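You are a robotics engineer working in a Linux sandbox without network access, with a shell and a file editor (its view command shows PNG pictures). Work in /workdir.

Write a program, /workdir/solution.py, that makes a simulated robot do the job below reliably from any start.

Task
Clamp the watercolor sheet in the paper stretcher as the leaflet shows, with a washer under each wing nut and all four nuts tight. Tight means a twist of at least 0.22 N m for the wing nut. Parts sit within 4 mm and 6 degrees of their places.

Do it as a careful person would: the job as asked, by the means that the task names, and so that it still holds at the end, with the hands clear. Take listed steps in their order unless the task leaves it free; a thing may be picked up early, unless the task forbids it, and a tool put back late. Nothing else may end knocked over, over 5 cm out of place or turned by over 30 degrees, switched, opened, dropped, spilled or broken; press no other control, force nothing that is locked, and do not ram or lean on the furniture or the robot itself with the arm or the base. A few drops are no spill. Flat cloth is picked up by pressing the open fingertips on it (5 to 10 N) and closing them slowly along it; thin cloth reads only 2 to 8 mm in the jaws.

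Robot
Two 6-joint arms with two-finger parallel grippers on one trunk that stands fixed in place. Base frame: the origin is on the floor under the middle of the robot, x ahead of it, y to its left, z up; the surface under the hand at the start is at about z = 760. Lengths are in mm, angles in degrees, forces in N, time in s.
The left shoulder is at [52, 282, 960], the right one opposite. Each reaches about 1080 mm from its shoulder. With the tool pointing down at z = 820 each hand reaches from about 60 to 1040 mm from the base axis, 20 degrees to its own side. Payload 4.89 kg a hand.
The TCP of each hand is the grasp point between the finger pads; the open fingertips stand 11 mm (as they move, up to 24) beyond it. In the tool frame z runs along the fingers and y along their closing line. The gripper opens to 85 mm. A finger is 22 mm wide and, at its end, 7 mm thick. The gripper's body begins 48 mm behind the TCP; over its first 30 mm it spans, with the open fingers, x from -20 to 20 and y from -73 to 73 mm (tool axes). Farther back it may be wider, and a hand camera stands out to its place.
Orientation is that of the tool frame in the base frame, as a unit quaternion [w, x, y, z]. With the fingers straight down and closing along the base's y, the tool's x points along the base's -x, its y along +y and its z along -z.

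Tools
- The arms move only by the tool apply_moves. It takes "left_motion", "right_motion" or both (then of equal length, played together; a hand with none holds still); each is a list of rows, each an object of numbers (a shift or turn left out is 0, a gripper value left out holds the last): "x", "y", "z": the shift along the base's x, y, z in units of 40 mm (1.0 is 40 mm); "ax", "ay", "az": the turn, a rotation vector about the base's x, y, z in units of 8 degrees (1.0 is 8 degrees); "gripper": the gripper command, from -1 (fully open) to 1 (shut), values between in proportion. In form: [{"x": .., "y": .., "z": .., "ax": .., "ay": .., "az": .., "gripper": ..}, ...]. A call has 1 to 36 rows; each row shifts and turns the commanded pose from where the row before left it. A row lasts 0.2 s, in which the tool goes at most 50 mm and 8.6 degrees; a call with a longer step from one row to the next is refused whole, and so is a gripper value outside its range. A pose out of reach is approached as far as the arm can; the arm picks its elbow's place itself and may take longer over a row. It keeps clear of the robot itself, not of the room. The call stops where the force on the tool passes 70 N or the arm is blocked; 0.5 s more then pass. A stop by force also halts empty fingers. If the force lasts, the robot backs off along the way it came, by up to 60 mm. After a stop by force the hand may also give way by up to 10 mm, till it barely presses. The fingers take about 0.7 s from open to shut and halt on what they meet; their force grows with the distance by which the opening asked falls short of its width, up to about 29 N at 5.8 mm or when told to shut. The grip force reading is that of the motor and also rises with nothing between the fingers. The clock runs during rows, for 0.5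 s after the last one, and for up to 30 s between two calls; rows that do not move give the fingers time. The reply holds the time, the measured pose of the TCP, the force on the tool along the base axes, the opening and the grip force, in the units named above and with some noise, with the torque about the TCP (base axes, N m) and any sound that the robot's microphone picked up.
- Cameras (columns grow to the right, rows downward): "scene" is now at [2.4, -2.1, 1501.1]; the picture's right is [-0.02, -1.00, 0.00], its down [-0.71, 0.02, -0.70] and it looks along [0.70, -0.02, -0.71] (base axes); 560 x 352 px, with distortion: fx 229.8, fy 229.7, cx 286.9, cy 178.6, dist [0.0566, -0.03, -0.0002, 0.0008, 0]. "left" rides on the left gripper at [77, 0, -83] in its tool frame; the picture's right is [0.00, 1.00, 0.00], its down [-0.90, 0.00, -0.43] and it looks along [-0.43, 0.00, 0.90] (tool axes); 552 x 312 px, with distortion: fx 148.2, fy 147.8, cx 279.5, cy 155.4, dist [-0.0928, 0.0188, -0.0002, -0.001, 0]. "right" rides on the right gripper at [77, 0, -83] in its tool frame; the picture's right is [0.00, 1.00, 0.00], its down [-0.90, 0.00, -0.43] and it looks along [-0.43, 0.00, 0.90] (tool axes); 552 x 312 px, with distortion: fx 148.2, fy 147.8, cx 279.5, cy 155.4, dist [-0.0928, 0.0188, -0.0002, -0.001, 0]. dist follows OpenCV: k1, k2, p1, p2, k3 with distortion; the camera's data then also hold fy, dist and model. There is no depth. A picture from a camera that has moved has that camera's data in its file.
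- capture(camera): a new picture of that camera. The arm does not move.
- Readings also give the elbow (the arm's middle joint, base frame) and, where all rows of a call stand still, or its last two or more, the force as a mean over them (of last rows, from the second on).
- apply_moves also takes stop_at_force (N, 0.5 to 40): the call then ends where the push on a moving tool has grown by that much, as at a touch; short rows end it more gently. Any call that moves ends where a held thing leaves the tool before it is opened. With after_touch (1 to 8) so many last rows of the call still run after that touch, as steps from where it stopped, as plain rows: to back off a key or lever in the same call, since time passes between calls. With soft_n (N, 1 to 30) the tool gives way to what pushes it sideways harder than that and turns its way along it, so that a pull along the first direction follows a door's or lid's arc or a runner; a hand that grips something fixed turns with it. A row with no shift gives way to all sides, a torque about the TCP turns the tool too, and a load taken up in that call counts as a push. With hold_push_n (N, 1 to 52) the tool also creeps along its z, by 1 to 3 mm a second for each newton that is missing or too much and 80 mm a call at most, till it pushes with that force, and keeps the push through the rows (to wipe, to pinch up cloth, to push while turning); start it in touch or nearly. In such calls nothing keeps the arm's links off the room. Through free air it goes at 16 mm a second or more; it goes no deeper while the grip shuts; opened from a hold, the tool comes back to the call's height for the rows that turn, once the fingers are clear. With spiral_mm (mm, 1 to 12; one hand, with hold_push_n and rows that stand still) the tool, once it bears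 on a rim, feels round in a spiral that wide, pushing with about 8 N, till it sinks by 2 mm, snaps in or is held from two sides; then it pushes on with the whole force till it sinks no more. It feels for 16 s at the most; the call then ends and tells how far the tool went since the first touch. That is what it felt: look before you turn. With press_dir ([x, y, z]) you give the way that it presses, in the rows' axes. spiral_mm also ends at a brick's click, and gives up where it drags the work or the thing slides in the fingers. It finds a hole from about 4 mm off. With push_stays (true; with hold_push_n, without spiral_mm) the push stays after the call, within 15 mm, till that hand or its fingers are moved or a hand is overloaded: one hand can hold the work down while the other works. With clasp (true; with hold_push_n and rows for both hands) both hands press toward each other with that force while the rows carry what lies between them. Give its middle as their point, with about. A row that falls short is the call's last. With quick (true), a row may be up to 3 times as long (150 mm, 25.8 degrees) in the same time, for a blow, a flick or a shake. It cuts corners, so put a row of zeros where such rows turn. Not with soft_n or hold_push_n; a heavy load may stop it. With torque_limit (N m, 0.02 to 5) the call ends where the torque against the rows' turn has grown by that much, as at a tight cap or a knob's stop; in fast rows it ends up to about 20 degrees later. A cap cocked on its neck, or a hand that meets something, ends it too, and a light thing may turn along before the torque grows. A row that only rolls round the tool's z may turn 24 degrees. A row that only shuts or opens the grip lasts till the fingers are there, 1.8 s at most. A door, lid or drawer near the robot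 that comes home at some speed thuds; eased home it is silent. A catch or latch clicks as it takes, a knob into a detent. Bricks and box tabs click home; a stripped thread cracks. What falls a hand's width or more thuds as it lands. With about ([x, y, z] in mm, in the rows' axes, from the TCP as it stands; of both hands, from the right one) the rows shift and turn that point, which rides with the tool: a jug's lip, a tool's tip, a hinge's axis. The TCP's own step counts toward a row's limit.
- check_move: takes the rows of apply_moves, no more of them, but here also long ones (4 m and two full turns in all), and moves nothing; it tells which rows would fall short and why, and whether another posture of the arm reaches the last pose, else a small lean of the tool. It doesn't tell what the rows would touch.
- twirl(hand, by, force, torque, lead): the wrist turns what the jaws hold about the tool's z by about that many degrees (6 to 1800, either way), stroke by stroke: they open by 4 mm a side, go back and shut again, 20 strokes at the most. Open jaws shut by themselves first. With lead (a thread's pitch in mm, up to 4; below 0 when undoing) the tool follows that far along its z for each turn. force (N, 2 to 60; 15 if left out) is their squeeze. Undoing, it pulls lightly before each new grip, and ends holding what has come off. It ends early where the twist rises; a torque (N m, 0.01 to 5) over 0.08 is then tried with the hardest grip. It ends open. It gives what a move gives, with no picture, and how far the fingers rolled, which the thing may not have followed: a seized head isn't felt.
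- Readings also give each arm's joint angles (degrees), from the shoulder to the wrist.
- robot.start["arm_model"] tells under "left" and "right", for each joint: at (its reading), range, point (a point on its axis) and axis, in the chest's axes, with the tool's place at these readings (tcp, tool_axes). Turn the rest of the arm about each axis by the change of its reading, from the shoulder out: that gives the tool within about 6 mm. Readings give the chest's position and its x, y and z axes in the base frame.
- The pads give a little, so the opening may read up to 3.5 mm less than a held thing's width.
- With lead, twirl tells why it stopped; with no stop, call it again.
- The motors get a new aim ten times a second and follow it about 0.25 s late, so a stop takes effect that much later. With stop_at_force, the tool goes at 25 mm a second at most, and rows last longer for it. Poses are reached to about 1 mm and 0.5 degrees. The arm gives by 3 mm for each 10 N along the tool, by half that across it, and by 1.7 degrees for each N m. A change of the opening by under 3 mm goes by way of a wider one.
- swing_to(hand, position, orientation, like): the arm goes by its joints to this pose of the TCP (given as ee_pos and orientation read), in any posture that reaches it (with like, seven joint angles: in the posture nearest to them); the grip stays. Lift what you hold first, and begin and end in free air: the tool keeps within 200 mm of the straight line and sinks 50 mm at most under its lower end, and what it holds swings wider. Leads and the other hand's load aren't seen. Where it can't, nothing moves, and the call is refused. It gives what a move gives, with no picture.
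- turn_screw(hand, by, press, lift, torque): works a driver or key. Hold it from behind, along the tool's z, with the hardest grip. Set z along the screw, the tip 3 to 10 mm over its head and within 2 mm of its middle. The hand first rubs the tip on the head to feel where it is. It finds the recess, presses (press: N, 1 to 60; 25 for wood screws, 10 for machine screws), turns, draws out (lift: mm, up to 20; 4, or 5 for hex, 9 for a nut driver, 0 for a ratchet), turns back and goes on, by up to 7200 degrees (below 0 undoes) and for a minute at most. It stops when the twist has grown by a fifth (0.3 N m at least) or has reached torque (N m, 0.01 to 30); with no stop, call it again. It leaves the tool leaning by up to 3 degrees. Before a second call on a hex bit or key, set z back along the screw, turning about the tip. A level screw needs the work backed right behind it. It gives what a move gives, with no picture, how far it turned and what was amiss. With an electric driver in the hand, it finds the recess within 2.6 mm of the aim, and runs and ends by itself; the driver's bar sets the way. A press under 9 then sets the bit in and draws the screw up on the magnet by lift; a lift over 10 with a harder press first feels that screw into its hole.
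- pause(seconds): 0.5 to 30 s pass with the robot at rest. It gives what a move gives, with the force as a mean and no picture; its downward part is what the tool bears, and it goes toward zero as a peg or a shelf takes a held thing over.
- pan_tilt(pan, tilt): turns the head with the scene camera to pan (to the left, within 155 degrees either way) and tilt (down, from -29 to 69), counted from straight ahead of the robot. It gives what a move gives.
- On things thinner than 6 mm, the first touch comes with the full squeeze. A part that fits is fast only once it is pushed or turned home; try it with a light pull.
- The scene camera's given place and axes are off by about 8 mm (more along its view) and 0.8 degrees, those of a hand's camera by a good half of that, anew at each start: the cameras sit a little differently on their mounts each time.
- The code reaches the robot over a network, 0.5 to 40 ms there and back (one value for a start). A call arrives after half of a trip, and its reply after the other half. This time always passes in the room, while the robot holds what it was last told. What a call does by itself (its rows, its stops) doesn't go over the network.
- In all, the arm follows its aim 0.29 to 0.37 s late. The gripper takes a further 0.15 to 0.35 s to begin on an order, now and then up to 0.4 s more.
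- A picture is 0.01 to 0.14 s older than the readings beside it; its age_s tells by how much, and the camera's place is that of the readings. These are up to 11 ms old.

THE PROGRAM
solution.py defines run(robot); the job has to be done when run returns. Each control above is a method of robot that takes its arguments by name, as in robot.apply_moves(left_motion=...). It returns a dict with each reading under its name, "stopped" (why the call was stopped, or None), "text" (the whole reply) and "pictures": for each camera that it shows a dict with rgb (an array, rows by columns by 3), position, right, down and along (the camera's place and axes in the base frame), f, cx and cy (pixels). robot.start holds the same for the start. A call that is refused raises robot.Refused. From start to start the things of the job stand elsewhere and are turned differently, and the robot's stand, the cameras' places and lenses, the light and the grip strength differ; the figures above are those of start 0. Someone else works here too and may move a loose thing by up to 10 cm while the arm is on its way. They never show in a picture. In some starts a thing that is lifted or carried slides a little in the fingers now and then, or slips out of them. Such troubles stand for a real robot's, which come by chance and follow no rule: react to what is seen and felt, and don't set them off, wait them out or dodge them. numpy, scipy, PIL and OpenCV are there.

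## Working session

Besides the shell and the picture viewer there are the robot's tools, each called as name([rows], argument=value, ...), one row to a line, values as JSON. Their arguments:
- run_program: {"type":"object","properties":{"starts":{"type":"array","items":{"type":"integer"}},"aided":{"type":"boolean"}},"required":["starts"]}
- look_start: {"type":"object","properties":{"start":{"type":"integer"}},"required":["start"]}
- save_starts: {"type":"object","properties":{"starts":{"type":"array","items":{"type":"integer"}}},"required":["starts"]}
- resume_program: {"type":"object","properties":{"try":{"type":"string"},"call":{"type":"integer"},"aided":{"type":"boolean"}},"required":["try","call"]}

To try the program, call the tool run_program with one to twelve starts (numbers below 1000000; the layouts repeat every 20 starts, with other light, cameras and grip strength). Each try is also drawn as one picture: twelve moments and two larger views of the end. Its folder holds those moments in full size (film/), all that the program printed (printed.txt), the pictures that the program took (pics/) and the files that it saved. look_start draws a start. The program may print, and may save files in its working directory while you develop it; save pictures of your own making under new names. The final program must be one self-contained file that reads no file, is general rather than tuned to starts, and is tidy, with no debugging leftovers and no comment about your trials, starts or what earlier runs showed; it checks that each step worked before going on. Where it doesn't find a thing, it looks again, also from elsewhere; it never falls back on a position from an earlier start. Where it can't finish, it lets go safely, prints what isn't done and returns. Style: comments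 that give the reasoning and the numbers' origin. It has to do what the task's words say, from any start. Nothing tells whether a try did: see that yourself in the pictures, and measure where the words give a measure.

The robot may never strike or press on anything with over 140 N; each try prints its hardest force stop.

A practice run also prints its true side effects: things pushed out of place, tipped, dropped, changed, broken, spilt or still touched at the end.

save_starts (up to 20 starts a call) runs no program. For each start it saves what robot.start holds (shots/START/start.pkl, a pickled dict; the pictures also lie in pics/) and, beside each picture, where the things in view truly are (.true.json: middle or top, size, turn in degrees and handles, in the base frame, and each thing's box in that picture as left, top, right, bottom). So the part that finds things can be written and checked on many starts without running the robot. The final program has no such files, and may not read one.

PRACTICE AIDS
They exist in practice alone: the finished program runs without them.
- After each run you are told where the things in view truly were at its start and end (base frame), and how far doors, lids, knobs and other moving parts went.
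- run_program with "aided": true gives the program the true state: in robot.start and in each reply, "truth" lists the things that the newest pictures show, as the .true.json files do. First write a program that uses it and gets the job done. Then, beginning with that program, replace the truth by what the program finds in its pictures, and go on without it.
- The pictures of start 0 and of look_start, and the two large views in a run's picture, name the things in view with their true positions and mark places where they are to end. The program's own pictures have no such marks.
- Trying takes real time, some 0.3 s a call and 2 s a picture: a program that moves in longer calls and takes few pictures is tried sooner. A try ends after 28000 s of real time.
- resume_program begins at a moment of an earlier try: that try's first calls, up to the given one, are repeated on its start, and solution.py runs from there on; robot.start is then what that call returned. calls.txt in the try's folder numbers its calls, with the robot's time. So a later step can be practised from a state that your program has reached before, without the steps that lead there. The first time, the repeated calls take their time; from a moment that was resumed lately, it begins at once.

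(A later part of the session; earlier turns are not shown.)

```bash
cd /workdir; cat src/a_geometry.py src/b_vision.py
```

```text
import itertools

import cv2
import numpy as np
from scipy.optimize import least_squares
from scipy.spatial.transform import Rotation

# ------------------------------------------------------------------------------------------
# Geometry.  Millimetres and degrees throughout; part sizes are measured from close pictures.
# ------------------------------------------------------------------------------------------
UP = np.array([0.0, 0.0, 1.0])
TABLE_Z = 760.0                 # given with the robot; the camera calibration refines it
CAMERA_IN_TOOL = np.array([77.0, 0.0, -83.0])
FULL_OPENING = 85.0

BASE_SIZE = (236.0, 170.0, 20.0)             # its edges are eased by 1.75 mm
STUD_X, STUD_Y, STUD_TOP = 92.0, 61.0, 47.0     # in the base's frame, from its underside
SHEET_SIZE = (210.0, 148.0, 0.8)
BAR_WIDTH, BAR_HEIGHT = 26.0, 14.0              # the laps are 26 mm long and half as high
WASHER_RADIUS, WASHER_HEIGHT = 10.0, 5.0
HUB_HEIGHT, NUT_HEIGHT = 10.5, 20.0
BOARD_HEIGHT = 8.0                              # the grey boards that the parts come on
REST_HEIGHT, PEG_HEIGHT = 24.0, 15.0            # of the sheet and the washers as they come
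SHEET_TOP = BASE_SIZE[2] + SHEET_SIZE[2]        # heights in the stretcher's frame
FRAME_TOP = SHEET_TOP + BAR_HEIGHT
NUT_SEAT = FRAME_TOP + WASHER_HEIGHT


def vec(x=0.0, y=0.0, z=0.0):
    return np.array([x, y, z], float)


def unit(v):
    return v / np.linalg.norm(v, axis=-1, keepdims=True)


def turn(rotvec):
    return Rotation.from_rotvec(rotvec, degrees=True).as_matrix()


def rotvec(matrix):
    return Rotation.from_matrix(matrix).as_rotvec(degrees=True)


def wrap(angle, period=360.0):
    return (angle + period / 2) % period - period / 2


def heading(v):
    return float(np.degrees(np.arctan2(v[1], v[0])))


def toward(yaw):
    return vec(np.cos(np.radians(yaw)), np.sin(np.radians(yaw)))


def lean(v):
    """Angle between a direction and straight up."""
    return float(np.degrees(np.arccos(np.clip(v[2], -1, 1))))


class Pose:
    """A place p and axes R (columns); a * b chains two poses, a(x) maps points."""

    def __init__(self, p=(0, 0, 0), R=np.eye(3)):
        self.p, self.R = np.array(p, float), np.array(R, float)

    def __call__(self, points):
        return np.asarray(points, float) @ self.R.T + self.p

    def __mul__(self, other):
        return Pose(self(other.p), self.R @ other.R)

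    def inverse(self):
        return Pose(-self.R.T @ self.p, self.R.T)

    def moved(self, shift, spin=(0, 0, 0)):
        """Shifted, and turned about its own place; both along the outer frame's axes."""
        return Pose(self.p + shift, turn(spin) @ self.R)

    @property
    def yaw(self):
        return heading(self.R[:, 0])


def flat(p, yaw=0.0):
    return Pose(p, turn(UP * yaw))


def facing(pose, yaw):
    """The same pose of a part that is alike end for end, with its x within 90 degrees of yaw."""
    return pose if abs(wrap(pose.yaw - yaw)) <= 90 else pose * flat((0, 0, 0), 180)


def apart(a, b):
    """The distance between two points as seen from above."""
    return float(np.hypot(*(a - b)[:2]))


def downward(yaw=0.0, tilt=0.0):
    """Tool axes with the fingers down.  The camera looks along yaw; tilt swings them back."""
    return turn(UP * yaw) @ turn((0, tilt, 0)) @ np.diag([-1.0, 1.0, -1.0])


def fingertip(opening):
    """How far the tips stand beyond the TCP: they swing on 57 mm links, from 11 to 24 mm."""
    return 24.2 - 57.0 + np.sqrt(57.0 ** 2 - (opening / 2 - 6.0) ** 2)


def box(xs, ys, zs):
    return np.array(list(itertools.product(xs, ys, zs)), float)


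def disc(radius, z, centre=(0.0, 0.0), corners=24):
    a = np.linspace(0, 2 * np.pi, corners, endpoint=False)
    return np.c_[centre[0] + radius * np.cos(a), centre[1] + radius * np.sin(a), np.full(corners, z)]


class Shape:
    """A part as convex solids (corner lists), the rims of its holes, and a test for its colour."""

    def __init__(self, name, colour, solids, holes=(), spacing=4.0):
        self.name, self.colour, self.solids, self.holes = name, colour, solids, holes
        self.spacing = spacing
        self.corners = np.concatenate(solids)


def bar_shape(name, hole_x, lap_zs):
    half, sides = BAR_WIDTH / 2, (-BAR_WIDTH / 2, BAR_WIDTH / 2)
    solids = [box((half - hole_x, hole_x - half), sides, (-7, 7)),
              box((-hole_x - half, hole_x + half), sides, lap_zs)]
    shape = Shape(name, "mahogany", solids, [disc(3.5, lap_zs[1], (s * hole_x, 0), 12) for s in (1, -1)], 3.0)
    shape.hole_x, shape.lap_zs = hole_x, lap_zs
    return shape


def wing(side):
    profile = [(5.5, 3), (11, 4.5), (16, 10), (17, 14), (15.5, 18.5), (13, 20), (9.5, 19.5), (7, 15), (5.5, 10)]
    return np.array([(side * r, y, z) for r, z in profile for y in (-1.8, 1.8)])


STUDS = np.array([(STUD_X, STUD_Y), (-STUD_X, -STUD_Y), (STUD_X, -STUD_Y), (-STUD_X, STUD_Y)])

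# Frames: x along the length (the wings), z up; the origin is under the middle, for bars in it.
BASE = Shape("stretcher", "pine", [np.r_[box((-118, 118), (-85, 85), (1.75, BASE_SIZE[2] - 1.75)),
                                         box((-116.25, 116.25), (-83.25, 83.25), (0, BASE_SIZE[2]))]])
SHEET = Shape("sheet", "white", [box((-105, 105), (-74, 74), (0, SHEET_SIZE[2]))],
              [disc(4.5, SHEET_SIZE[2], s, 12) for s in STUDS])
FRAME = Shape("frame", "mahogany", [box((-105, 105), (s * 48, s * 74), (SHEET_TOP, FRAME_TOP)) for s in (1, -1)]
              + [box((s * 79, s * 105), (-74, 74), (SHEET_TOP, FRAME_TOP)) for s in (1, -1)])
SHORT_BAR = bar_shape("short bar", STUD_Y, (-7, 0))
LONG_BAR = bar_shape("long bar", STUD_X, (0, 7))
WASHER = Shape("washer", "nylon", [np.r_[disc(WASHER_RADIUS, 0), disc(WASHER_RADIUS, WASHER_HEIGHT)]], (), 1.5)
NUT = Shape("wing nut", "brass", [np.r_[disc(7.0, 0), disc(6.3, HUB_HEIGHT)], wing(1), wing(-1)], (), 1.2)


# ------------------------------------------------------------------------------------------
# Pictures
# ------------------------------------------------------------------------------------------
def ramp(x, low, high):
    return np.clip((x - low) / (high - low), 0.0, 1.0)


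def sample(image, uv, how=cv2.INTER_LINEAR):
    uv = np.asarray(uv, np.float32)
    return cv2.remap(image, uv[..., 0], uv[..., 1], how)


def peak_offset(before, at, after):
    """Where a parabola through three samples peaks, from the middle one."""
    return np.clip((before - after) / np.minimum(2 * (before - 2 * at + after), -1e-9), -0.5, 0.5)


class View:
    """One picture with its camera; `tool` and `opening` tell where the own fingers hide things."""

    def __init__(self, picture, mount=np.zeros(6), cast=None, tool=None, opening=FULL_OPENING):
        self.rgb = np.asarray(picture["rgb"], np.float32)
        u, _, vt = np.linalg.svd(np.array([picture[k] for k in ("right", "down", "along")], float).T)
        self.given = Pose(picture["position"], u @ vt)
        self.focal = np.array([picture["f"], picture.get("fy", picture["f"])])
        self.middle = np.array([picture["cx"], picture["cy"]])
        self.dist = np.array(picture.get("dist", np.zeros(5)), float)
        self.tool, self.opening = tool, opening
        self.cast = self.own_cast() if cast is None else cast
        self.set_mount(mount)

    def set_mount(self, mount):
        """Corrects the given camera pose by a shift and a turn in the camera's own axes."""
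        self.camera = self.given * Pose(mount[:3], turn(mount[3:6]))
        self.cache = {}

    def own_cast(self):
        """The median log colour ratios: most of the room is near grey, so this is the cast."""
        part = self.rgb[:self.rgb.shape[0] * 2 // 3] + 3
        return np.median(np.log(part[..., :2] / part[..., 1:]).reshape(-1, 2), axis=0)

    def distort(self, x, y):
        k1, k2, p1, p2, k3 = self.dist
        r2 = x * x + y * y
        gain = 1 + r2 * (k1 + r2 * (k2 + r2 * k3))
        return (x * gain + 2 * p1 * x * y + p2 * (r2 + 2 * x * x),
                y * gain + p1 * (r2 + 2 * y * y) + 2 * p2 * x * y)

    def project(self, points):
        q = (np.asarray(points, float) - self.camera.p) @ self.camera.R
        # The lens polynomial folds back far outside the picture, so such points are pushed away.
        off_axis = np.hypot(q[..., 0], q[..., 1])
        limit = 2.4 if self.dist[1] >= 0 else 1.6
        depth = np.maximum(q[..., 2], off_axis / limit + 1e-6)
        uv = np.stack(self.distort(q[..., 0] / depth, q[..., 1] / depth), -1) * self.focal
        return self.middle + uv * np.where(depth > q[..., 2], 3.0, 1.0)[..., None]

    def plan(self, image, area, z, step=1.0, how=cv2.INTER_LINEAR):
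        """The image as seen from above on the level z; rows run along x, columns along y."""
        x, y = np.meshgrid(np.arange(area[0], area[1], step), np.arange(area[2], area[3], step), indexing="ij")
        return sample(image, self.project(np.stack([x, y, np.full_like(x, z)], -1)), how)

    def paint(self, solids, pose, grow=0):
        """The mask of convex solids; their edges are cut up because the lens bends them."""
        mask = np.zeros(self.rgb.shape[:2], np.uint8)
        for solid in solids:
            ring = pose(solid)[self.hull(pose(solid))]
            dense = np.linspace(ring, np.roll(ring, -1, 0), 8, endpoint=False).swapaxes(0, 1)
            cv2.fillPoly(mask, [np.int32(self.project(dense.reshape(-1, 3)) * 8)], 1, shift=3)
        return cv2.dilate(mask, np.ones((2 * grow + 1,) * 2, np.uint8))

    def gnomonic(self, points, toward):
        """Central projection on a plane that faces `toward`; straight lines stay straight."""
        axis = unit(toward - self.camera.p)
        across = unit(np.cross(self.camera.R[:, 1], axis))
        d = points - self.camera.p
        return 1000 * np.c_[d @ across, d @ np.cross(axis, across)] / np.maximum(d @ axis, 1.0)[:, None]

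    def hull(self, points):
        xy = self.gnomonic(points, points.mean(0)).astype(np.float32)
        return cv2.convexHull(xy, returnPoints=False).ravel()

    @property
    def clear(self):
        """1 where the picture shows the room, 0 at its border and on the own gripper."""
        if "clear" not in self.cache:
            mask = np.zeros(self.rgb.shape[:2], np.uint8)
            mask[2:-2, 20:-20] = 1
            if self.tool is not None:
                tip, gap = fingertip(self.opening), self.opening / 2
                solids = [box((-20, 20), (-75, 75), (-75, tip - 62))]
                for s in (1, -1):
                    solids.append(box((-11, 11), (s * gap, s * (gap + 8)), (tip - 40, tip)))
                    solids.append(np.r_[box((-11, 11), (s * gap, s * (gap + 9)), (tip - 8,)),
                                        box((-18, 18), (s * gap, s * (gap + 22)), (tip - 42,)),
                                        box((-20, 20), (0, s * 72), (-70,))])
                mask[self.paint(solids, self.tool, 2) > 0] = 0
            self.cache["clear"] = mask
        return self.cache["clear"]

    def colour(self, name):
        """How much each pixel looks like a material, 0 to 1, from log ratios less the cast.

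        As (red/green, green/blue) the cloth reads (0, 0), the grey boards (-0.06, -0.12), the
        base (0.06, 0.12), the bars (0.25, 0.1), red print (0.7, -0.2) and brass (0.2, 0.8).
        """
        if name not in self.cache:
            rgb = cv2.GaussianBlur(self.rgb, (0, 0), 0.6) + 3
            red = np.log(rgb[..., 0] / rgb[..., 1]) - self.cast[0]
            yellow = np.log(rgb[..., 1] / rgb[..., 2]) - self.cast[1]
            light = np.log(rgb[..., 1] / np.median(rgb[:rgb.shape[0] * 2 // 3, :, 1]))
            if name == "pine":
                like = ramp(red + yellow, 0.03, 0.16) * ramp(red, 0.22, 0.14) * ramp(yellow, 0.45, 0.3)
            elif name == "mahogany":
                like = (ramp(red, 0.06, 0.17) * ramp(red - yellow, -0.12, -0.02) * ramp(red - yellow, 0.5, 0.35)
                        * ramp(yellow, -0.16, -0.08))
            elif name == "stack":       # the stretcher with whatever is on it
                like = np.max([self.colour(part) for part in ("pine", "mahogany", "white")], 0)
            elif name == "brass":
                like = ramp(yellow + 0.25 * np.clip(-light, -0.5, 0.6), 0.3, 0.6) * ramp(red, 0.5, 0.35)
            elif name == "nylon":       # small and white: lighter than what lies around it
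                nearby = cv2.medianBlur(self.rgb[..., 1].astype(np.uint8), 41) + 3.0
                like = ramp(np.log(rgb[..., 1] / nearby), 0.05, 0.4) * ramp(red + yellow, 0.22, 0.12)
            else:
                like = ramp(light, -0.1, 1.0) * ramp(red + yellow, 0.12, 0.04)
            self.cache[name] = like.astype(np.float32)
        return self.cache[name]


def calibrate(views, area, table_z, free_height):
    """Finds how a hand camera really sits, from the cloth's print seen in several poses.

    The right mount makes all views agree on the table's plane.  Returns the mount, the table's
    height, and the median disagreement that is left (mm).
    """
    guess, half = np.r_[np.zeros(6), table_z], 10
    for reach in (26, 4, 3):        # the given mount can put the print 25 mm off
        for view in views:
            view.set_mount(guess)
        plans = [v.plan(v.rgb.mean(2), area, guess[6], 1.0, cv2.INTER_CUBIC) for v in views]
        margin = np.ones((2 * (half + min(reach, 12)) + 1,) * 2, np.uint8)
        usable = [cv2.erode(v.plan(v.clear, area, guess[6], 1.0, cv2.INTER_NEAREST), margin, borderValue=0)
                  for v in views]
        padded = [cv2.copyMakeBorder(p, *[reach] * 4, cv2.BORDER_REPLICATE) for p in plans]
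        pairs = []
        for i, j in itertools.combinations(range(len(views)), 2):
            corners = cv2.goodFeaturesToTrack(plans[i], 100, 0.01, 10, mask=usable[i] & usable[j], blockSize=9)
            found = []
            for c, r in ([] if corners is None else corners[:, 0].astype(int)):
                match = cv2.matchTemplate(
                    padded[j][r - half:r + half + 2 * reach + 1, c - half:c + half + 2 * reach + 1],
                    plans[i][r - half:r + half + 1, c - half:c + half + 1], cv2.TM_CCOEFF_NORMED)
                a, b = np.unravel_index(match.argmax(), match.shape)
                if match[a, b] > 0.85 and 0 < a < 2 * reach and 0 < b < 2 * reach:
                    spot = vec(area[0] + r, area[2] + c, guess[6])
                    found.append((spot, spot + vec(a - reach + peak_offset(*match[a - 1:a + 2, b]),
                                                   b - reach + peak_offset(*match[a, b - 1:b + 2]))))
            if found:
                pairs.append([(views[k].given, views[k].camera.inverse()(spots))
                              for k, spots in zip((i, j), np.swapaxes(found, 0, 1))])
        if sum(len(pair[0][1]) for pair in pairs) < 40:
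            return np.zeros(6), table_z, np.inf

        def landing(x, given, rays):
            camera = given * Pose(x[:3], turn(x[3:6]))
            rays = rays @ camera.R.T
            return camera.p[:2] + rays[:, :2] * (x[6] - camera.p[2]) / rays[:, 2:]

        def misfit(x):
            gaps = [(landing(x, *a) - landing(x, *b)).ravel() for a, b in pairs]
            return np.concatenate(gaps + [np.full(20, (x[6] - table_z) * (0.02 if free_height else 3.0))])

        result = least_squares(misfit, guess, loss="cauchy", f_scale=0.4 if reach < 10 else 1.0)
        guess = result.x
    return guess[:6], guess[6], float(np.median(np.abs(result.fun)))


# ------------------------------------------------------------------------------------------
# Fitting a part's outline to pictures
# ------------------------------------------------------------------------------------------
ON_LEVEL = (50, 50, 0, 0, 0, 30)        # how freely a fit may shift (mm) and turn (degrees)
ANY_WAY = (50, 50, 50, 30, 30, 30)


def outline(shape, pose, view):
    """Points of the part on its visible outline, and the picture's direction out of the part."""
    solids = [pose(s) for s in shape.solids]
    middle = pose(shape.corners).mean(0)
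    flats = [view.gnomonic(s, middle).astype(np.float32) for s in solids]
    hulls = [cv2.convexHull(f, returnPoints=False).ravel() for f in flats]
    rings = [(k, solids[k][h], 1) for k, h in enumerate(hulls)]
    rings += [(None, pose(rim)[view.hull(pose(rim))], -1) for rim in shape.holes if pose.R[2, 2] > 0]
    points, ahead, signs, on_hole = [], [], [], []
    for k, ring, sign in rings:
        edges = np.roll(ring, -1, 0) - ring
        lengths = np.linalg.norm(edges, axis=1)
        ends = np.cumsum(lengths)
        along = np.arange(0.5 * shape.spacing, ends[-1], shape.spacing if sign > 0 else 1.5)
        n = np.searchsorted(ends, along)
        spots = ring[n] + edges[n] * (1 - (ends[n] - along) / lengths[n])[:, None]
        xy = view.gnomonic(spots, middle)
        outward = view.gnomonic(spots + 0.1 * unit(edges[n]), middle) - xy
        outward = unit(np.c_[outward[:, 1], -outward[:, 0]] + 1e-12)
        keep = np.ones(len(spots), bool)
        if k is not None:       # where another of its solids lies right outside, there is no outline
            probes = xy + outward * 700 / np.linalg.norm(middle - view.camera.p)
            for other, (f, h) in enumerate(zip(flats, hulls)):
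                if other != k:
                    keep &= [cv2.pointPolygonTest(f[h], (float(x), float(y)), False) < 0 for x, y in probes]
        points.append(spots[keep])
        ahead.append(spots[keep] + 0.1 * unit(edges[n])[keep])
        signs.append(np.full(keep.sum(), sign))
    points, ahead, signs = map(np.concatenate, (points, ahead, signs))
    tangent = unit(view.project(ahead) - view.project(points) + 1e-12)
    return points, np.c_[tangent[:, 1], -tangent[:, 0]] * signs[:, None], signs < 0


def find_edges(shape, pose, view, reach, clear):
    """Looks up to `reach` pixels across the outline for the part's edge.

    An edge is where the colour changes most while the part's own colour ends.  Returns the
    points, their directions, where the edge was found, how plain it is there (0 to 1), and
    which points are on holes.
    """
    points, normals, on_hole = outline(shape, pose, view)
    uv = view.project(points)
    steps = np.arange(-reach - 2.5, reach + 2.6, 0.5)
    seen = sample(clear, uv[:, None] + normals[:, None] * vec(-2, 0, 2)[:, None], cv2.INTER_NEAREST).all(1)
    if seen.sum() < 4:
        return points[:0], normals[:0], uv[:0], np.zeros(0), on_hole[:0]
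    points, normals, uv, on_hole = points[seen], normals[seen], uv[seen], on_hole[seen]
    lines = uv[:, None] + normals[:, None] * steps[:, None]
    sideways = 0.8 * np.c_[normals[:, 1], -normals[:, 0]][:, None]
    rgb = sum(sample(view.rgb, lines + s * sideways, cv2.INTER_CUBIC) for s in (-1, 0, 1)) / 3
    like = sample(view.colour(shape.colour), lines)
    if shape.colour == "mahogany":      # a bar's hole shows its own dark wall, so it goes by brightness
        light = rgb.mean(2)
        like[on_hole] = (light / (light.max(1, keepdims=True) + 1))[on_hole]
    n = len(steps)
    ending = sum(like[:, 5 - k:n - 5 - k] - like[:, 5 + k:n - 5 + k] for k in (2, 3, 4, 5)) / 4
    change = np.linalg.norm(rgb[:, 6:n - 4] - rgb[:, 4:n - 6], axis=2)
    inner = steps[5:-5]
    score = np.maximum(ending, 0) * change * np.exp(-0.5 * (inner / (reach + 0.5)) ** 2)
    score *= sample(clear, lines[:, 5:-5], cv2.INTER_NEAREST)
    rows, best = np.arange(len(uv)), np.clip(score.argmax(1), 1, len(inner) - 2)
    plain = ramp(ending[rows, best], 0.08, 0.35) * ramp(change[rows, best], 1.5, 6.0)
    for _ in range(2):                  # climb to the steepest point, which blur does not shift
        near = np.stack([change[rows, best + k] for k in (-1, 0, 1)])
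        best = np.clip(best + near.argmax(0) - 1, 1, len(inner) - 2)
    offset = inner[best] + 0.5 * peak_offset(*(change[rows, best + k] for k in (-1, 0, 1)))
    return points, normals, uv + normals * offset[:, None], plain, on_hole


def fit(shape, start, views, freedom=ANY_WAY, reaches=(6, 4, 2, 1.5), axes=np.eye(3), hidden=()):
    """Moves a part's pose until its outline lies on the edges in the pictures.

    `freedom` is the expected size of the shifts along and the turns about `axes` (0: none);
    `hidden` lists (shape, pose) of things in front.  The returned pose carries `quality`, the
    share of its visible outline that lies on an edge, and `holes`, the same for its holes alone.
    """
    freedom = np.array(freedom, float)
    masks = []
    for view in views:
        mask = view.clear.copy()
        for other, where in hidden:
            mask[view.paint(other.solids, where, 2) > 0] = 0
        masks.append(mask)

    def posed(x):
        return start.moved(axes @ (x[:3] * freedom[:3]), axes @ (x[3:] * freedom[3:]))

    def gaps(x, found):
        pose = posed(x)
        return np.concatenate([((v.project(pose(local)) - at) * normals).sum(1) for v, local, normals, at in found])

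    x = np.zeros(6)
    for reach in reaches:
        pose, found, plain, on_hole = posed(x), [], [], []
        for view, mask in zip(views, masks):
            points, normals, at, clarity, holes = find_edges(shape, pose, view, reach, mask)
            found.append((view, pose.inverse()(points), normals, at))
            plain.append(clarity)
            on_hole.append(holes)
        plain, on_hole = np.concatenate(plain), np.concatenate(on_hole)
        gap = gaps(x, found)
        if len(gap) == 0:
            break
        slope = np.stack([(gaps(x + 1e-3 * e, found) - gap) / 1e-3 for e in np.eye(6)], 1)
        step = np.zeros(6)
        for scale in np.geomspace(reach, max(0.3, reach / 4), 6):
            # Neighbouring points err together, hence an error of a whole pixel for each of them.
            weight = plain / (1 + ((gap + slope @ step) / scale) ** 2)
            step = -np.linalg.solve(slope.T @ (weight[:, None] * slope) + np.eye(6), slope.T @ (weight * gap) + x)
        x = x + step
    pose = posed(x)
    gap = gaps(x, found)
    agrees = plain * ramp(np.abs(gap), 1.0, 0.5)
    pose.quality = float(agrees.mean()) if len(gap) >= 12 else 0.0
    pose.holes = float(agrees[on_hole].mean()) if on_hole.any() else 0.0
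    return pose
```

```bash
cd /workdir; cat src/c_finding.py src/d_motion.py
```

```text
# ------------------------------------------------------------------------------------------
# Finding the parts
# ------------------------------------------------------------------------------------------
def around(p, reach):
    """A square area (x from, x to, y from, y to) about a point."""
    return p[0] - reach, p[0] + reach, p[1] - reach, p[1] + reach


def evidence(views, colour, area, z, step):
    """Plans of where a colour is, as the mean of the views that see each spot, and of what is seen."""
    seen = sum(v.plan(v.clear.astype(np.float32), area, z, step) for v in views)
    like = sum(v.plan(v.colour(colour) * v.clear, area, z, step) for v in views)
    return like / np.maximum(seen, 1.0), np.minimum(seen, 1.0)


def patches(views, colour, area, z, length, width, count):
    """The places where a rectangle has the colour and its surroundings do not, best first."""
    step = float(np.clip(width / 8, 1.0, 4.0))
    like, seen = evidence(views, colour, area, z, step)
    rim = np.clip(width / 2, 6.0, 20.0)
    half = int((np.hypot(length, width) / 2 + rim) / step)
    x, y = np.mgrid[-half:half + 1, -half:half + 1] * step

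    def mean_over(region, if_unseen):
        """Hidden spots count for little, and against the part."""
        kernel = np.float32(region / region.sum())
        total, share = (cv2.filter2D(p, -1, kernel, borderType=cv2.BORDER_CONSTANT) for p in (like, seen))
        return (total + 0.2 * (1 - share) * if_unseen) / (share + 0.2 * (1 - share))

    yaws = np.arange(0.0, 180.0, 4.0 if length > 1.2 * width else 180.0)
    scores = []
    for c, s in zip(np.cos(np.radians(yaws)), np.sin(np.radians(yaws))):
        outside = np.maximum(np.abs(x * c + y * s) - length / 2, np.abs(y * c - x * s) - width / 2)
        scores.append(mean_over(outside < 0, 0.0) - mean_over((outside >= 0) & (outside < rim), 0.7))
    best, best_yaw = np.max(scores, 0), yaws[np.argmax(scores, 0)]
    found = []
    while len(found) < count and best.max() > 0.15:
        r, c = np.unravel_index(best.argmax(), best.shape)
        pose = flat((area[0] + r * step, area[2] + c * step, z), best_yaw[r, c])
        pose.contrast = float(best[r, c])
        found.append(pose)
        x, y = np.indices(best.shape) * step
        local = pose.inverse()(np.stack([x + area[0], y + area[2], np.full_like(x, z)], -1))
        best[(np.abs(local[..., 0]) < length * 0.75 + 4) & (np.abs(local[..., 1]) < width * 0.8 + 4)] = 0
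    return found


def best_of(poses, least):
    """The best fit, or None where even that has less than this quality."""
    return max((p for p in poses if p.quality >= least), key=lambda p: p.quality, default=None)


def find_sheet(views, area, z):
    """The leaflet is white too, but only the sheet has the four holes."""
    starts = patches(views, SHEET.colour, area, z, *SHEET_SIZE[:2], 3)
    poses = [fit(SHEET, p, views, (50, 50, 20, 5, 5, 30), (8, 6, 4, 2, 1.5)) for p in starts]
    return best_of([p for p in poses if p.holes > 0.4 and contrast(SHEET, p, views) > 0.15], 0.5)


def find_washers(views, area, z):
    """The washers that lie with their underside at z, best first."""
    starts = patches(views, WASHER.colour, area, z + WASHER_HEIGHT, 17.0, 17.0, 6)
    poses = [fit(WASHER, p.moved(-UP * WASHER_HEIGHT), views, (10, 10, 0, 0, 0, 0), (3, 2, 1.5)) for p in starts]
    return sorted((p for p in poses if p.quality > 0.5 and contrast(WASHER, p, views) > 0.35), key=lambda p: -p.quality)


def fit_bar(shape, start, views):
    """A bar may lean on an edge; seen from above its roll has several near fits, so all are tried."""
    return best_of([fit(shape, start * Pose(R=turn((roll, 0, 0))), views, reaches=(6, 4, 3, 2, 1.5))
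                    for roll in (0, -16, 16, -30, 30)], 0.0)


def find_bars(views, area, table_z):
    """All bars in the area as (shape, pose), best first."""
    found = []
    for shape in (SHORT_BAR, LONG_BAR):
        for start in patches(views, "mahogany", area, table_z + 22, np.ptp(shape.corners[:, 0]), BAR_WIDTH, 8):
            if start.contrast > 0.25:
                pose = fit(shape, start.moved(-UP * 5), views)
                if pose.quality > 0.25 and pose.holes > 0.15 and table_z < pose.p[2] < table_z + 65:
                    found.append((pose.quality + pose.holes + start.contrast, shape, pose))
    bars = []
    for _, shape, pose in sorted(found, key=lambda f: -f[0]):
        # A short bar also fits on part of a long one, and the other way round, but less well.
        offsets = [other.inverse()(pose.p) for _, other in bars]
        if not any(abs(d[0]) < 80 and abs(d[1]) < 14 for d in offsets):
            bars.append((shape, pose))
    return bars


def brass_spots(views, area, table_z):
    """Where nuts may be, best first: yellow print is thinner and paler than a nut's hub."""
    return [p for p in patches(views, "brass", area, table_z + 11, 13.0, 13.0, 8) if p.contrast > 0.2]


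def contrast(shape, pose, views):
    """How much more the part's colour shows inside its outline than just outside."""
    values = []
    for view in views:
        inner = view.paint(shape.solids, pose)
        ring = cv2.dilate(inner, np.ones((7, 7), np.uint8)) - inner
        inner, ring = (inner & view.clear) > 0, (ring & view.clear) > 0
        if inner.any() and ring.any():
            values.append(view.colour(shape.colour)[inner].mean() - view.colour(shape.colour)[ring].mean())
    return float(np.mean(values)) if values else 0.0


def find_nut(views, near, table_z, reach=25.0):
    """The full pose of the nut nearest to a point, whether it stands, leans or lies."""
    area, peaks = around(near, reach), []
    for z in table_z + np.arange(6.0, 60.0, 3.0):      # the views agree only at its true height
        like = np.min([evidence([v], "brass", area, z, 1.0)[0] for v in views], 0)
        like = cv2.GaussianBlur(like, (0, 0), 4.0)
        r, c = np.unravel_index(like.argmax(), like.shape)
        peaks.append((like[r, c], vec(area[0] + r, area[2] + c, z)))
    strength, middle = max(peaks, key=lambda peak: peak[0])
    if strength < 0.25:
        return None
    standing = [flat(middle, yaw) * Pose(-UP * 7) for yaw in range(0, 180, 12)]
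    lying = [flat(middle, yaw) * Pose(R=turn((90, 0, 0))) * flat(-UP * 7, roll)
             for yaw in range(0, 360, 20) for roll in (-16, 16)]
    poses = []
    for starts, count in ((standing, 3), (lying, 4)):
        for start in sorted(starts, key=lambda p: -contrast(NUT, p, views))[:count]:
            pose = fit(NUT, start, views, (10, 10, 10, 20, 20, 20), (4, 3, 3, 2, 2, 1.5))
            pose.quality = (pose.quality + contrast(NUT, pose, views)) / 2
            poses.append(pose)
    return best_of(poses, 0.4)


# ------------------------------------------------------------------------------------------
# Moving
# ------------------------------------------------------------------------------------------
STEP, SPIN = 45.0, 8.0          # per row, a little under the robot's 50 mm and 8.6 degrees
TRAVEL_Z = TABLE_Z + 108.0      # TCP height at which the tips and a held part clear a fitted nut
MAX_ROWS = 36
MARGIN = 15.0                   # so much of the arm's stretch is kept in reserve


class Unfinished(Exception):
    """A step cannot be done."""


class Setback(Exception):
    """A try at a step has failed; it has to begin again with a new look."""


def row(shift=(0, 0, 0), spin=(0, 0, 0)):
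    """One row of apply_moves, whose units are 40 mm and 8 degrees."""
    values = np.r_[np.divide(shift, 40.0), np.divide(spin, 8.0)]
    return dict(zip(("x", "y", "z", "ax", "ay", "az"), map(float, values)))


def grip_row(opening):
    return {"gripper": float(1 - 2 * np.clip(opening / FULL_OPENING, 0, 1))}


def roll_rows(angle, step=22.5):
    """Rows that turn an upright tool about the vertical; such rows may be 24 degrees long."""
    count = max(1, int(np.ceil(abs(angle) / step)))
    return [row(spin=UP * angle / count) for _ in range(count)]


def tool_yaw(pose):
    """The heading from the hand's camera to its fingers."""
    return heading(-pose.R[:, 0])


def rows_between(start, goal, step=STEP, count=1):
    shift, spin = goal.p - start.p, rotvec(goal.R @ start.R.T)
    count = max(count, int(np.ceil(max(np.linalg.norm(shift) / step, np.linalg.norm(spin) / SPIN))))
    return [row(shift / count, spin / count) for _ in range(count)]


def eye(place, yaw=0.0, tilt=0.0):
    """The tool pose that puts the hand's camera at a place; at tilt 25 it looks straight down."""
    R = downward(yaw, tilt)
    return Pose(place - R @ CAMERA_IN_TOOL, R)


class Rig:
    """The robot and its latest readings."""

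    def __init__(self, robot):
        self.robot, self.state = robot, robot.start
        self.left, self.right = Hand(self, "left", 1), Hand(self, "right", -1)

    def call(self, control, **arguments):
        """Returns why the call was stopped, or None."""
        try:
            self.state = getattr(self.robot, control)(**arguments)
        except self.robot.Refused as refusal:
            raise Setback(f"{control} was refused: {refusal}")
        return self.state["stopped"]

    def move_both(self, left, right):
        """Both hands go straight to their goals through free air."""
        count = max(len(rows_between(self.left.pose, left)), len(rows_between(self.right.pose, right)))
        self.call("apply_moves", left_motion=rows_between(self.left.pose, left, count=count),
                  right_motion=rows_between(self.right.pose, right, count=count))


class Hand:
    """One arm.  Every move starts from the measured pose, so errors do not add up."""

    def __init__(self, rig, name, side):
        self.rig, self.name, self.side = rig, name, side
        self.shoulder = vec(60, 420 * side, 960)        # where the arm's first two axes cross
        self.mount, self.cast = np.zeros(6), None
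        self.load = None

    def reading(self, what):
        return np.array(self.rig.state[f"{self.name}_{what}"], float)

    @property
    def pose(self):
        return Pose(self.reading("ee_pos"), Rotation.from_quat(np.roll(self.reading("orientation"), -1)).as_matrix())

    @property
    def opening(self):
        return float(self.reading("grip_width"))

    def bearing(self, place):
        """The heading of the arm's plane, which passes 134 mm beside the wrist.

        With the fingers down it is also the tool's yaw in the middle of the wrist's 350 degrees.
        """
        out = place - self.shoulder
        return heading(out) + self.side * np.degrees(np.arcsin(134 / max(np.hypot(*out[:2]), 134)))

    def spare(self, pose):
        """How much farther the arm could stretch at this pose; the lengths are those of its arm_model."""
        wrist = pose(-242 * UP)
        across = toward(self.bearing(wrist) + 90)
        span = wrist + 100 * unit(np.cross(across, pose.R[:, 2])) - self.shoulder
        return 817 - np.linalg.norm(span - across * (span @ across))

    def reaches(self, place):
        return self.spare(Pose((*place[:2], TRAVEL_Z), downward())) >= MARGIN

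    def within_reach(self, pose):
        """The pose, drawn toward the shoulder as far as is needed."""
        while self.spare(pose) < MARGIN:
            pose = pose.moved(5 * unit(self.shoulder - pose.p))
        return pose

    def wound(self, pose):
        """The tool's yaw, counted so that it does not jump within the wrist's range."""
        return self.bearing(pose.p) + wrap(tool_yaw(pose) - self.bearing(pose.p))

    def look(self):
        picture = self.rig.robot.capture(camera=self.name)["pictures"][self.name]
        return View(picture, self.mount, self.cast, self.pose, self.opening)

    def play(self, rows, **options):
        for first in range(0, len(rows), MAX_ROWS):
            motion = {f"{self.name}_motion": rows[first:first + MAX_ROWS]}
            stopped = self.rig.call("apply_moves", **motion, **options)
            if stopped:
                return stopped
        return None

    def move(self, *goals, step=STEP, opening=None, **options):
        poses = [self.pose, *goals]
        rows = [r for a, b in zip(poses, poses[1:]) for r in rows_between(a, b, step)]
        if opening is not None:
            rows[0].update(grip_row(opening))
        return self.play(rows, **options)

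    def shift(self, by, **options):
        return self.move(self.pose.moved(by), **options)

    def grip(self, opening):
        self.play([grip_row(opening)])

    def lift(self):
        """The upward force on the tool as a mean over a second, which leaves 0.3 N of noise."""
        self.play([row()] * 6)
        return self.reading("force")[2]

    def go(self, *goals, **options):
        """A move through free air, which has to arrive with whatever is held."""
        stopped = self.move(*goals, **options)
        if stopped:
            raise Setback(f"the {self.name} hand was stopped: {stopped}")
        if np.linalg.norm(self.pose.p - goals[-1].p) > 25:
            raise Setback(f"the {self.name} hand cannot reach {goals[-1].p.round()}")
        if self.load and not self.holding:
            raise Setback(f"the {self.load.shape.name} has slipped out of the fingers")

    @property
    def holding(self):
        return self.load is not None and self.opening > 0.6 * self.load.width

    def travel(self, goal, opening=None):
        """Up, across and down, so that nothing on the table is in the way."""
        if self.pose.p[2] < TRAVEL_Z - 3:
            self.go(self.pose.moved(UP * (TRAVEL_Z - self.pose.p[2])))
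        here, over = self.pose, goal.moved(UP * max(0.0, TRAVEL_Z - goal.p[2]))
        first, last = self.wound(here), self.wound(goal)
        parts = int(abs(last - first) // 140) + 1       # the short way round might pass the wrist's stop
        way = [Pose(here.p + (over.p - here.p) * k / parts, downward(first + (last - first) * k / parts))
               for k in range(1, parts)]
        self.go(*way, over, *[goal] * int(goal.p[2] < TRAVEL_Z), opening=opening)

    def settle(self, goal, point=(0, 0, 0)):
        """Corrects the few millimetres by which a long move ends off, for a point that rides with the tool.

        The arm reaches poses in steps of about 1 mm and 0.6 degrees; less than half a step is left alone.
        """
        for _ in range(5):
            here = self.pose
            spin = rotvec(goal.R @ here.R.T)
            spin *= np.abs(spin) > 0.35
            shift = goal(point) - here.moved(0, spin)(point)
            shift *= np.abs(shift) > (0.6, 0.6, 1.0)
            if not (spin.any() or shift.any()):
                return
            count = max(3, len(rows_between(here, here.moved(shift, spin), 10)))
            stopped = self.play([row(shift / count, spin / count) for _ in range(count)], stop_at_force=6)
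            if stopped:
                raise Setback(f"the {self.name} hand was stopped: {stopped}")
        if np.linalg.norm(shift) > 3 or np.linalg.norm(spin) > 4:
            raise Setback(f"the {self.name} hand cannot reach {goal.p.round()}")

    def look_from(self, place, yaw=0.0, tilt=0.0, opening=None):
        self.travel(self.within_reach(eye(place, yaw, tilt)), opening)
        return self.look()
```

```bash
cd /workdir; cat src/e_place.py
```

```text
# ------------------------------------------------------------------------------------------
# The workplace: what is where
# ------------------------------------------------------------------------------------------
LEVELS = TABLE_Z + np.array([0.0, BOARD_HEIGHT, PEG_HEIGHT, SHEET_TOP, FRAME_TOP])

# Camera places (from the middle of the sheet's board), yaws and tilts.  They differ widely in yaw
# and tilt because the cameras are calibrated on them.
SURVEY = {"left": [((-70, 40, 240), 0, 0), ((-20, 30, 200), 80, 15), ((-20, 190, 200), -80, 0),
                   ((-90, 110, 150), 0, -25), ((-40, 0, 210), 0, 10)],
          "right": [((-70, -480, 250), 0, 10), ((-70, -740, 250), 0, 10), ((-30, -790, 210), 80, 15),
                    ((-30, -660, 210), -80, 0), ((-100, -760, 150), 0, -25)]}
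CLOTH_YS = {"left": (-220, 330), "right": (-950, -390)}
SEARCH_YS = {"left": (-100, 120), "right": (-320, -540, -760)}


def on_level(pose):
    """An upright part's pose, its height taken from the surface that it stands on."""
    level = LEVELS[np.abs(LEVELS - pose.p[2]).argmin()]
    return flat((*pose.p[:2], level if abs(level - pose.p[2]) < 3.5 else pose.p[2]), pose.yaw)


class Workplace:
    """Knows the table, the stretcher and the loose parts, and looks again when they are not where they were."""

    def __init__(self, robot):
        self.rig = Rig(robot)
        self.left, self.right = self.rig.left, self.rig.right
        self.origin = self.base = None
        self.measured_by = None         # the hand whose camera has seen the stretcher since it was last touched
        self.fitted = []                # (shape, pose in the stretcher's frame)
        self.fallen = {}
        self.seen = {shape: [] for shape in (SHEET, SHORT_BAR, LONG_BAR, WASHER, NUT)}

    def first_views(self):
        yield from (View(self.rig.robot.start["pictures"][name]) for name in ("scene", "left"))
        for y, tilt in ((350, 0), (500, -10), (150, -10)):
            yield self.left.look_from(vec(520, y, 1120), 0, tilt)

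    def survey(self):
        """Finds the sheet, which tells how the table is laid out, then calibrates and looks around."""
        sheets = (find_sheet([view], (400, 1050, -100, 750), TABLE_Z + REST_HEIGHT) for view in self.first_views())
        sheet = next((s for s in sheets if s is not None), None)
        if sheet is None:
            raise Unfinished("the sheet was not found")
        self.origin = origin = vec(sheet.p[0] - 36, sheet.p[1], TABLE_Z)
        views = {self.left: [], self.right: []}
        for stations in zip(SURVEY["left"], SURVEY["right"]):
            self.rig.move_both(*(eye(origin + place, yaw, tilt) for place, yaw, tilt in stations))
            for hand in views:
                views[hand].append(hand.look())
        for hand in views:
            area = (origin[0] - 170, origin[0] + 130, *(origin[1] + CLOTH_YS[hand.name]))
            hand.mount, _, error = calibrate(views[hand], area, TABLE_Z, False)
            print(hand.name, hand.mount, error)  #D
            hand.cast = np.median([v.cast for v in views[hand]], 0)
            for view in views[hand]:
                view.cast = hand.cast
                view.set_mount(hand.mount)
        self.base = flat(origin - (0, 300, 0), 90)
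        self.base = self.find_base(views[self.right][0]) or self.base
        self.seen[SHEET] = [sheet]
        self.seen[WASHER] = sorted(find_washers(views[self.left][:1], self.strip(-200, 200), TABLE_Z + PEG_HEIGHT)[:4],
                                   key=lambda p: p.p[1])
        for shape, pose in find_bars(views[self.right], self.strip(-1020, -150), TABLE_Z):
            self.seen[shape].append(pose)
        self.seen[NUT] = brass_spots(views[self.right], self.strip(-1020, -150), TABLE_Z)
        print("base", self.base.p, self.base.yaw, {s.name: [p.p.round() for p in v] for s, v in self.seen.items()})  #D

    def strip(self, y_from, y_to):
        """The table from its front edge to the leaflet."""
        return self.origin[0] - 220, self.origin[0] + 180, self.origin[1] + y_from, self.origin[1] + y_to

    def park(self, hand):
        rest = eye(self.origin + (-70, 200 if hand is self.left else -760, 230))
        if np.linalg.norm(hand.pose.p - rest.p) > 20:
            hand.travel(rest, FULL_OPENING)

    def use(self, hand):
        """Gets the other hand out of this one's way."""
        self.park(self.left if hand is self.right else self.right)
        return hand

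    def hand_for(self, place, target=None):
        """The hand on a part's side; on the stretcher, the other if only that can take it to its target."""
        y = place[1] - self.origin[1]
        hand, other = (self.left, self.right) if y > -160 else (self.right, self.left)
        if -480 < y < -120 and target is not None and not (hand.reaches(place) and hand.reaches(target)):
            hand = other if other.reaches(place) and other.reaches(target) else hand
        return self.use(hand)

    def cover(self, base):
        return [(shape, base * seat) for shape, seat in self.fitted]

    def refit_base(self, start, view, freedom, reaches):
        """The stretcher by its rim, or by the frame once the four bars hide most of that."""
        framed = sum(shape in (SHORT_BAR, LONG_BAR) for shape, _ in self.fitted) == 4
        hidden = [] if framed else self.cover(start)
        hidden += [(hand.load.shape, hand.pose * hand.load.held) for hand in (self.left, self.right) if hand.load]
        return fit(FRAME if framed else BASE, start, [view], freedom, reaches, hidden=hidden)

    def find_base(self, view):
        starts = patches([view], "stack", self.strip(-620, 20), TABLE_Z + SHEET_TOP, *BASE_SIZE[:2], 2)
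        starts = [facing(p.moved(-UP * SHEET_TOP), self.base.yaw) for p in starts]
        starts = [fit(BASE, p, [view], ON_LEVEL, (8, 6, 4)) for p in starts]
        poses = [self.refit_base(p, view, ON_LEVEL, (4, 2, 1.5)) for p in [self.base] + starts]
        print("  base fits", [(p.p[:2], round(p.yaw, 2), round(p.quality, 2)) for p in poses])  #D
        return best_of(poses, 0.35)

    def see_base(self, hand):
        """Measures the stretcher from above, its length across the picture.  Returns the view.

        The camera stands 40 mm short of the middle, so that the fingers hide none of the studs.
        """
        for short, height in ((40, 260), (40, 260), (70, 340), (20, 220)):
            yaw = facing(self.base * flat((0, 0, 0), 90), 45 * hand.side).yaw
            view = hand.look_from(self.base(UP * height) - short * toward(yaw), yaw)
            base = self.find_base(view)
            if base is not None:
                stayed = apart(base.p, self.base.p) < 35 and abs(wrap(base.yaw - self.base.yaw)) < 25
                self.base = base
                if stayed:
                    self.measured_by = hand
                    return view
        raise Setback("the stretcher was not found")

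    def know_base(self, hand):
        if self.measured_by is not hand:
            self.see_base(hand)

    def is_fitted(self, shape, pose):
        return any(s is shape and apart(where.p, pose.p) < 10 for s, where in self.cover(self.base))

    def spot(self, shape, view):
        """Rough poses of the parts of one kind near the middle of a view, with how likely each is."""
        y = view.camera.p[1] - self.origin[1]
        area = self.strip(y - 190, y + 190)
        if shape is SHEET:
            poses = [find_sheet([view], self.strip(y - 300, y + 300), TABLE_Z + REST_HEIGHT)]
            return [(p.quality, p) for p in poses if p is not None]
        if shape is NUT:
            return [(p.contrast, p) for p in brass_spots([view], area, TABLE_Z)]
        if shape is WASHER:
            return [(p.quality, p) for p in find_washers([view], area, TABLE_Z + PEG_HEIGHT)]
        return [(p.quality + p.holes, p) for s, p in find_bars([view], self.strip(y - 260, y + 260), TABLE_Z) if s is shape]

    def expect(self, shape, pose, dropped=False):
        """Notes where to look first for a part.  One that fell may have bounced, so it is looked for from above."""
        if dropped:
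            self.fallen[shape] = vec(*pose.p[:2], TABLE_Z)
        else:
            self.seen[shape].insert(0, pose)

    def guesses(self, shape):
        """Where a loose part may be: where one fell or was seen, then what new pictures of the table show."""
        if shape in self.fallen:
            place = self.fallen.pop(shape)
            view = self.hand_for(place).look_from(place + (-40, 0, 240), 0, 0, FULL_OPENING)
            near = [pose for _, pose in self.spot(shape, view) if not self.is_fitted(shape, pose)]
            yield from sorted(near, key=lambda pose: apart(pose.p, place))[:2]
        while self.seen[shape]:
            yield self.seen[shape].pop(0)
        hands = (self.left, self.right) if shape in (SHEET, WASHER) else (self.right, self.left)
        for x, yaw in ((-50, 0), (-10, 70)):
            for hand in hands:
                self.use(hand)
                found = []
                for y in SEARCH_YS[hand.name]:
                    view = hand.look_from(self.origin + (x, y - yaw * hand.side, 240), yaw * hand.side, 10, FULL_OPENING)
                    found += self.spot(shape, view)
                tried = []
                for _, pose in sorted(found, key=lambda f: -f[0]):
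                    if len(tried) < 5 and all(apart(pose.p, p) > 20 for p in tried) and not self.is_fitted(shape, pose):
                        tried.append(pose.p)
                        yield pose

    def locate(self, shape, target=None):
        """The hand to use and the exact pose of a loose part, from close pictures by that hand."""
        inspect = {SHEET: self.inspect_sheet, WASHER: self.inspect_washer, NUT: self.inspect_nut}
        for guess in self.guesses(shape):
            hand = self.use(self.left) if shape is SHEET else self.hand_for(guess.p, target)
            try:
                pose = inspect.get(shape, self.inspect_bar)(hand, shape, guess)
            except Setback:
                continue
            print("locate", shape.name, guess.p, "->", pose and (pose.p, round(pose.yaw, 1), round(lean(pose.R[:, 2]), 1)))  #D
            if pose is not None and not self.is_fitted(shape, pose):
                self.expect(shape, pose)        # till it is in the hand
                return hand, pose
        raise Unfinished(f"no loose {shape.name} was found")

    def inspect_sheet(self, hand, shape, guess):
        views = [hand.look_from(guess.p + (-40, y, 200), 0, 10, FULL_OPENING) for y in (-40, 90)]
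        return find_sheet(views, around(guess.p, 260), guess.p[2])

    def inspect_bar(self, hand, shape, guess):
        start = facing(flat(guess.p, guess.yaw), 0)
        aside = start.R[:, 1] * (-1 if start.R[0, 1] > 0 else 1)       # toward the robot, off the leaflet
        views = [hand.look_from(start((-55, 0, 140)) + 120 * aside, start.yaw, 0, 40),
                 hand.look_from(start((-55, 0, 170)), start.yaw)]
        pose = fit_bar(shape, start, views)
        level = fit(shape, flat(pose.p, pose.yaw), views, (5, 5, 5, 0, 0, 5))
        print("  bar", round(pose.quality, 2), round(pose.holes, 2), round(level.quality, 2), rotvec(start.R.T @ pose.R))  #D
        pose = level if level.quality > pose.quality - 0.04 else pose
        return pose if pose.quality > 0.4 and pose.holes > 0.25 else None

    def inspect_washer(self, hand, shape, guess):
        views = [hand.look_from(guess.p + (-20, y, 150), 0, 0, 32) for y in (-60, 0)]
        near = [p for p in find_washers(views[1:], around(guess.p, 50), guess.p[2])]
        if not near:
            return None
        start = min(near, key=lambda p: apart(p.p, guess.p))
        ray = (start.p - views[1].camera.p) / (start.p - views[1].camera.p)[2]
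        pose = best_of([fit(shape, start.moved(ray * (z - start.p[2])), views, (5, 5, 5, 0, 0, 0), (3, 2, 1.5))
                        for z in LEVELS], 0.5)
        print("  washer", pose and (pose.p, pose.quality))  #D
        return pose and fit(shape, on_level(pose), views, (3, 3, 0, 0, 0, 0), (2, 1.5))

    def inspect_nut(self, hand, shape, guess):
        views = [hand.look_from(guess.p + (-20, y, 150), 0, 0, 20) for y in (-90, 90, 0)]
        pose = find_nut(views, guess.p, TABLE_Z)
        print("  nut", pose and (pose.p, round(pose.quality, 2), lean(pose.R[:, 2])))  #D
        if pose is None or lean(pose.R[:, 2]) > 12:
            return pose
        return fit(shape, on_level(pose), views, (3, 3, 0, 0, 0, 5), (2, 1.5))
```

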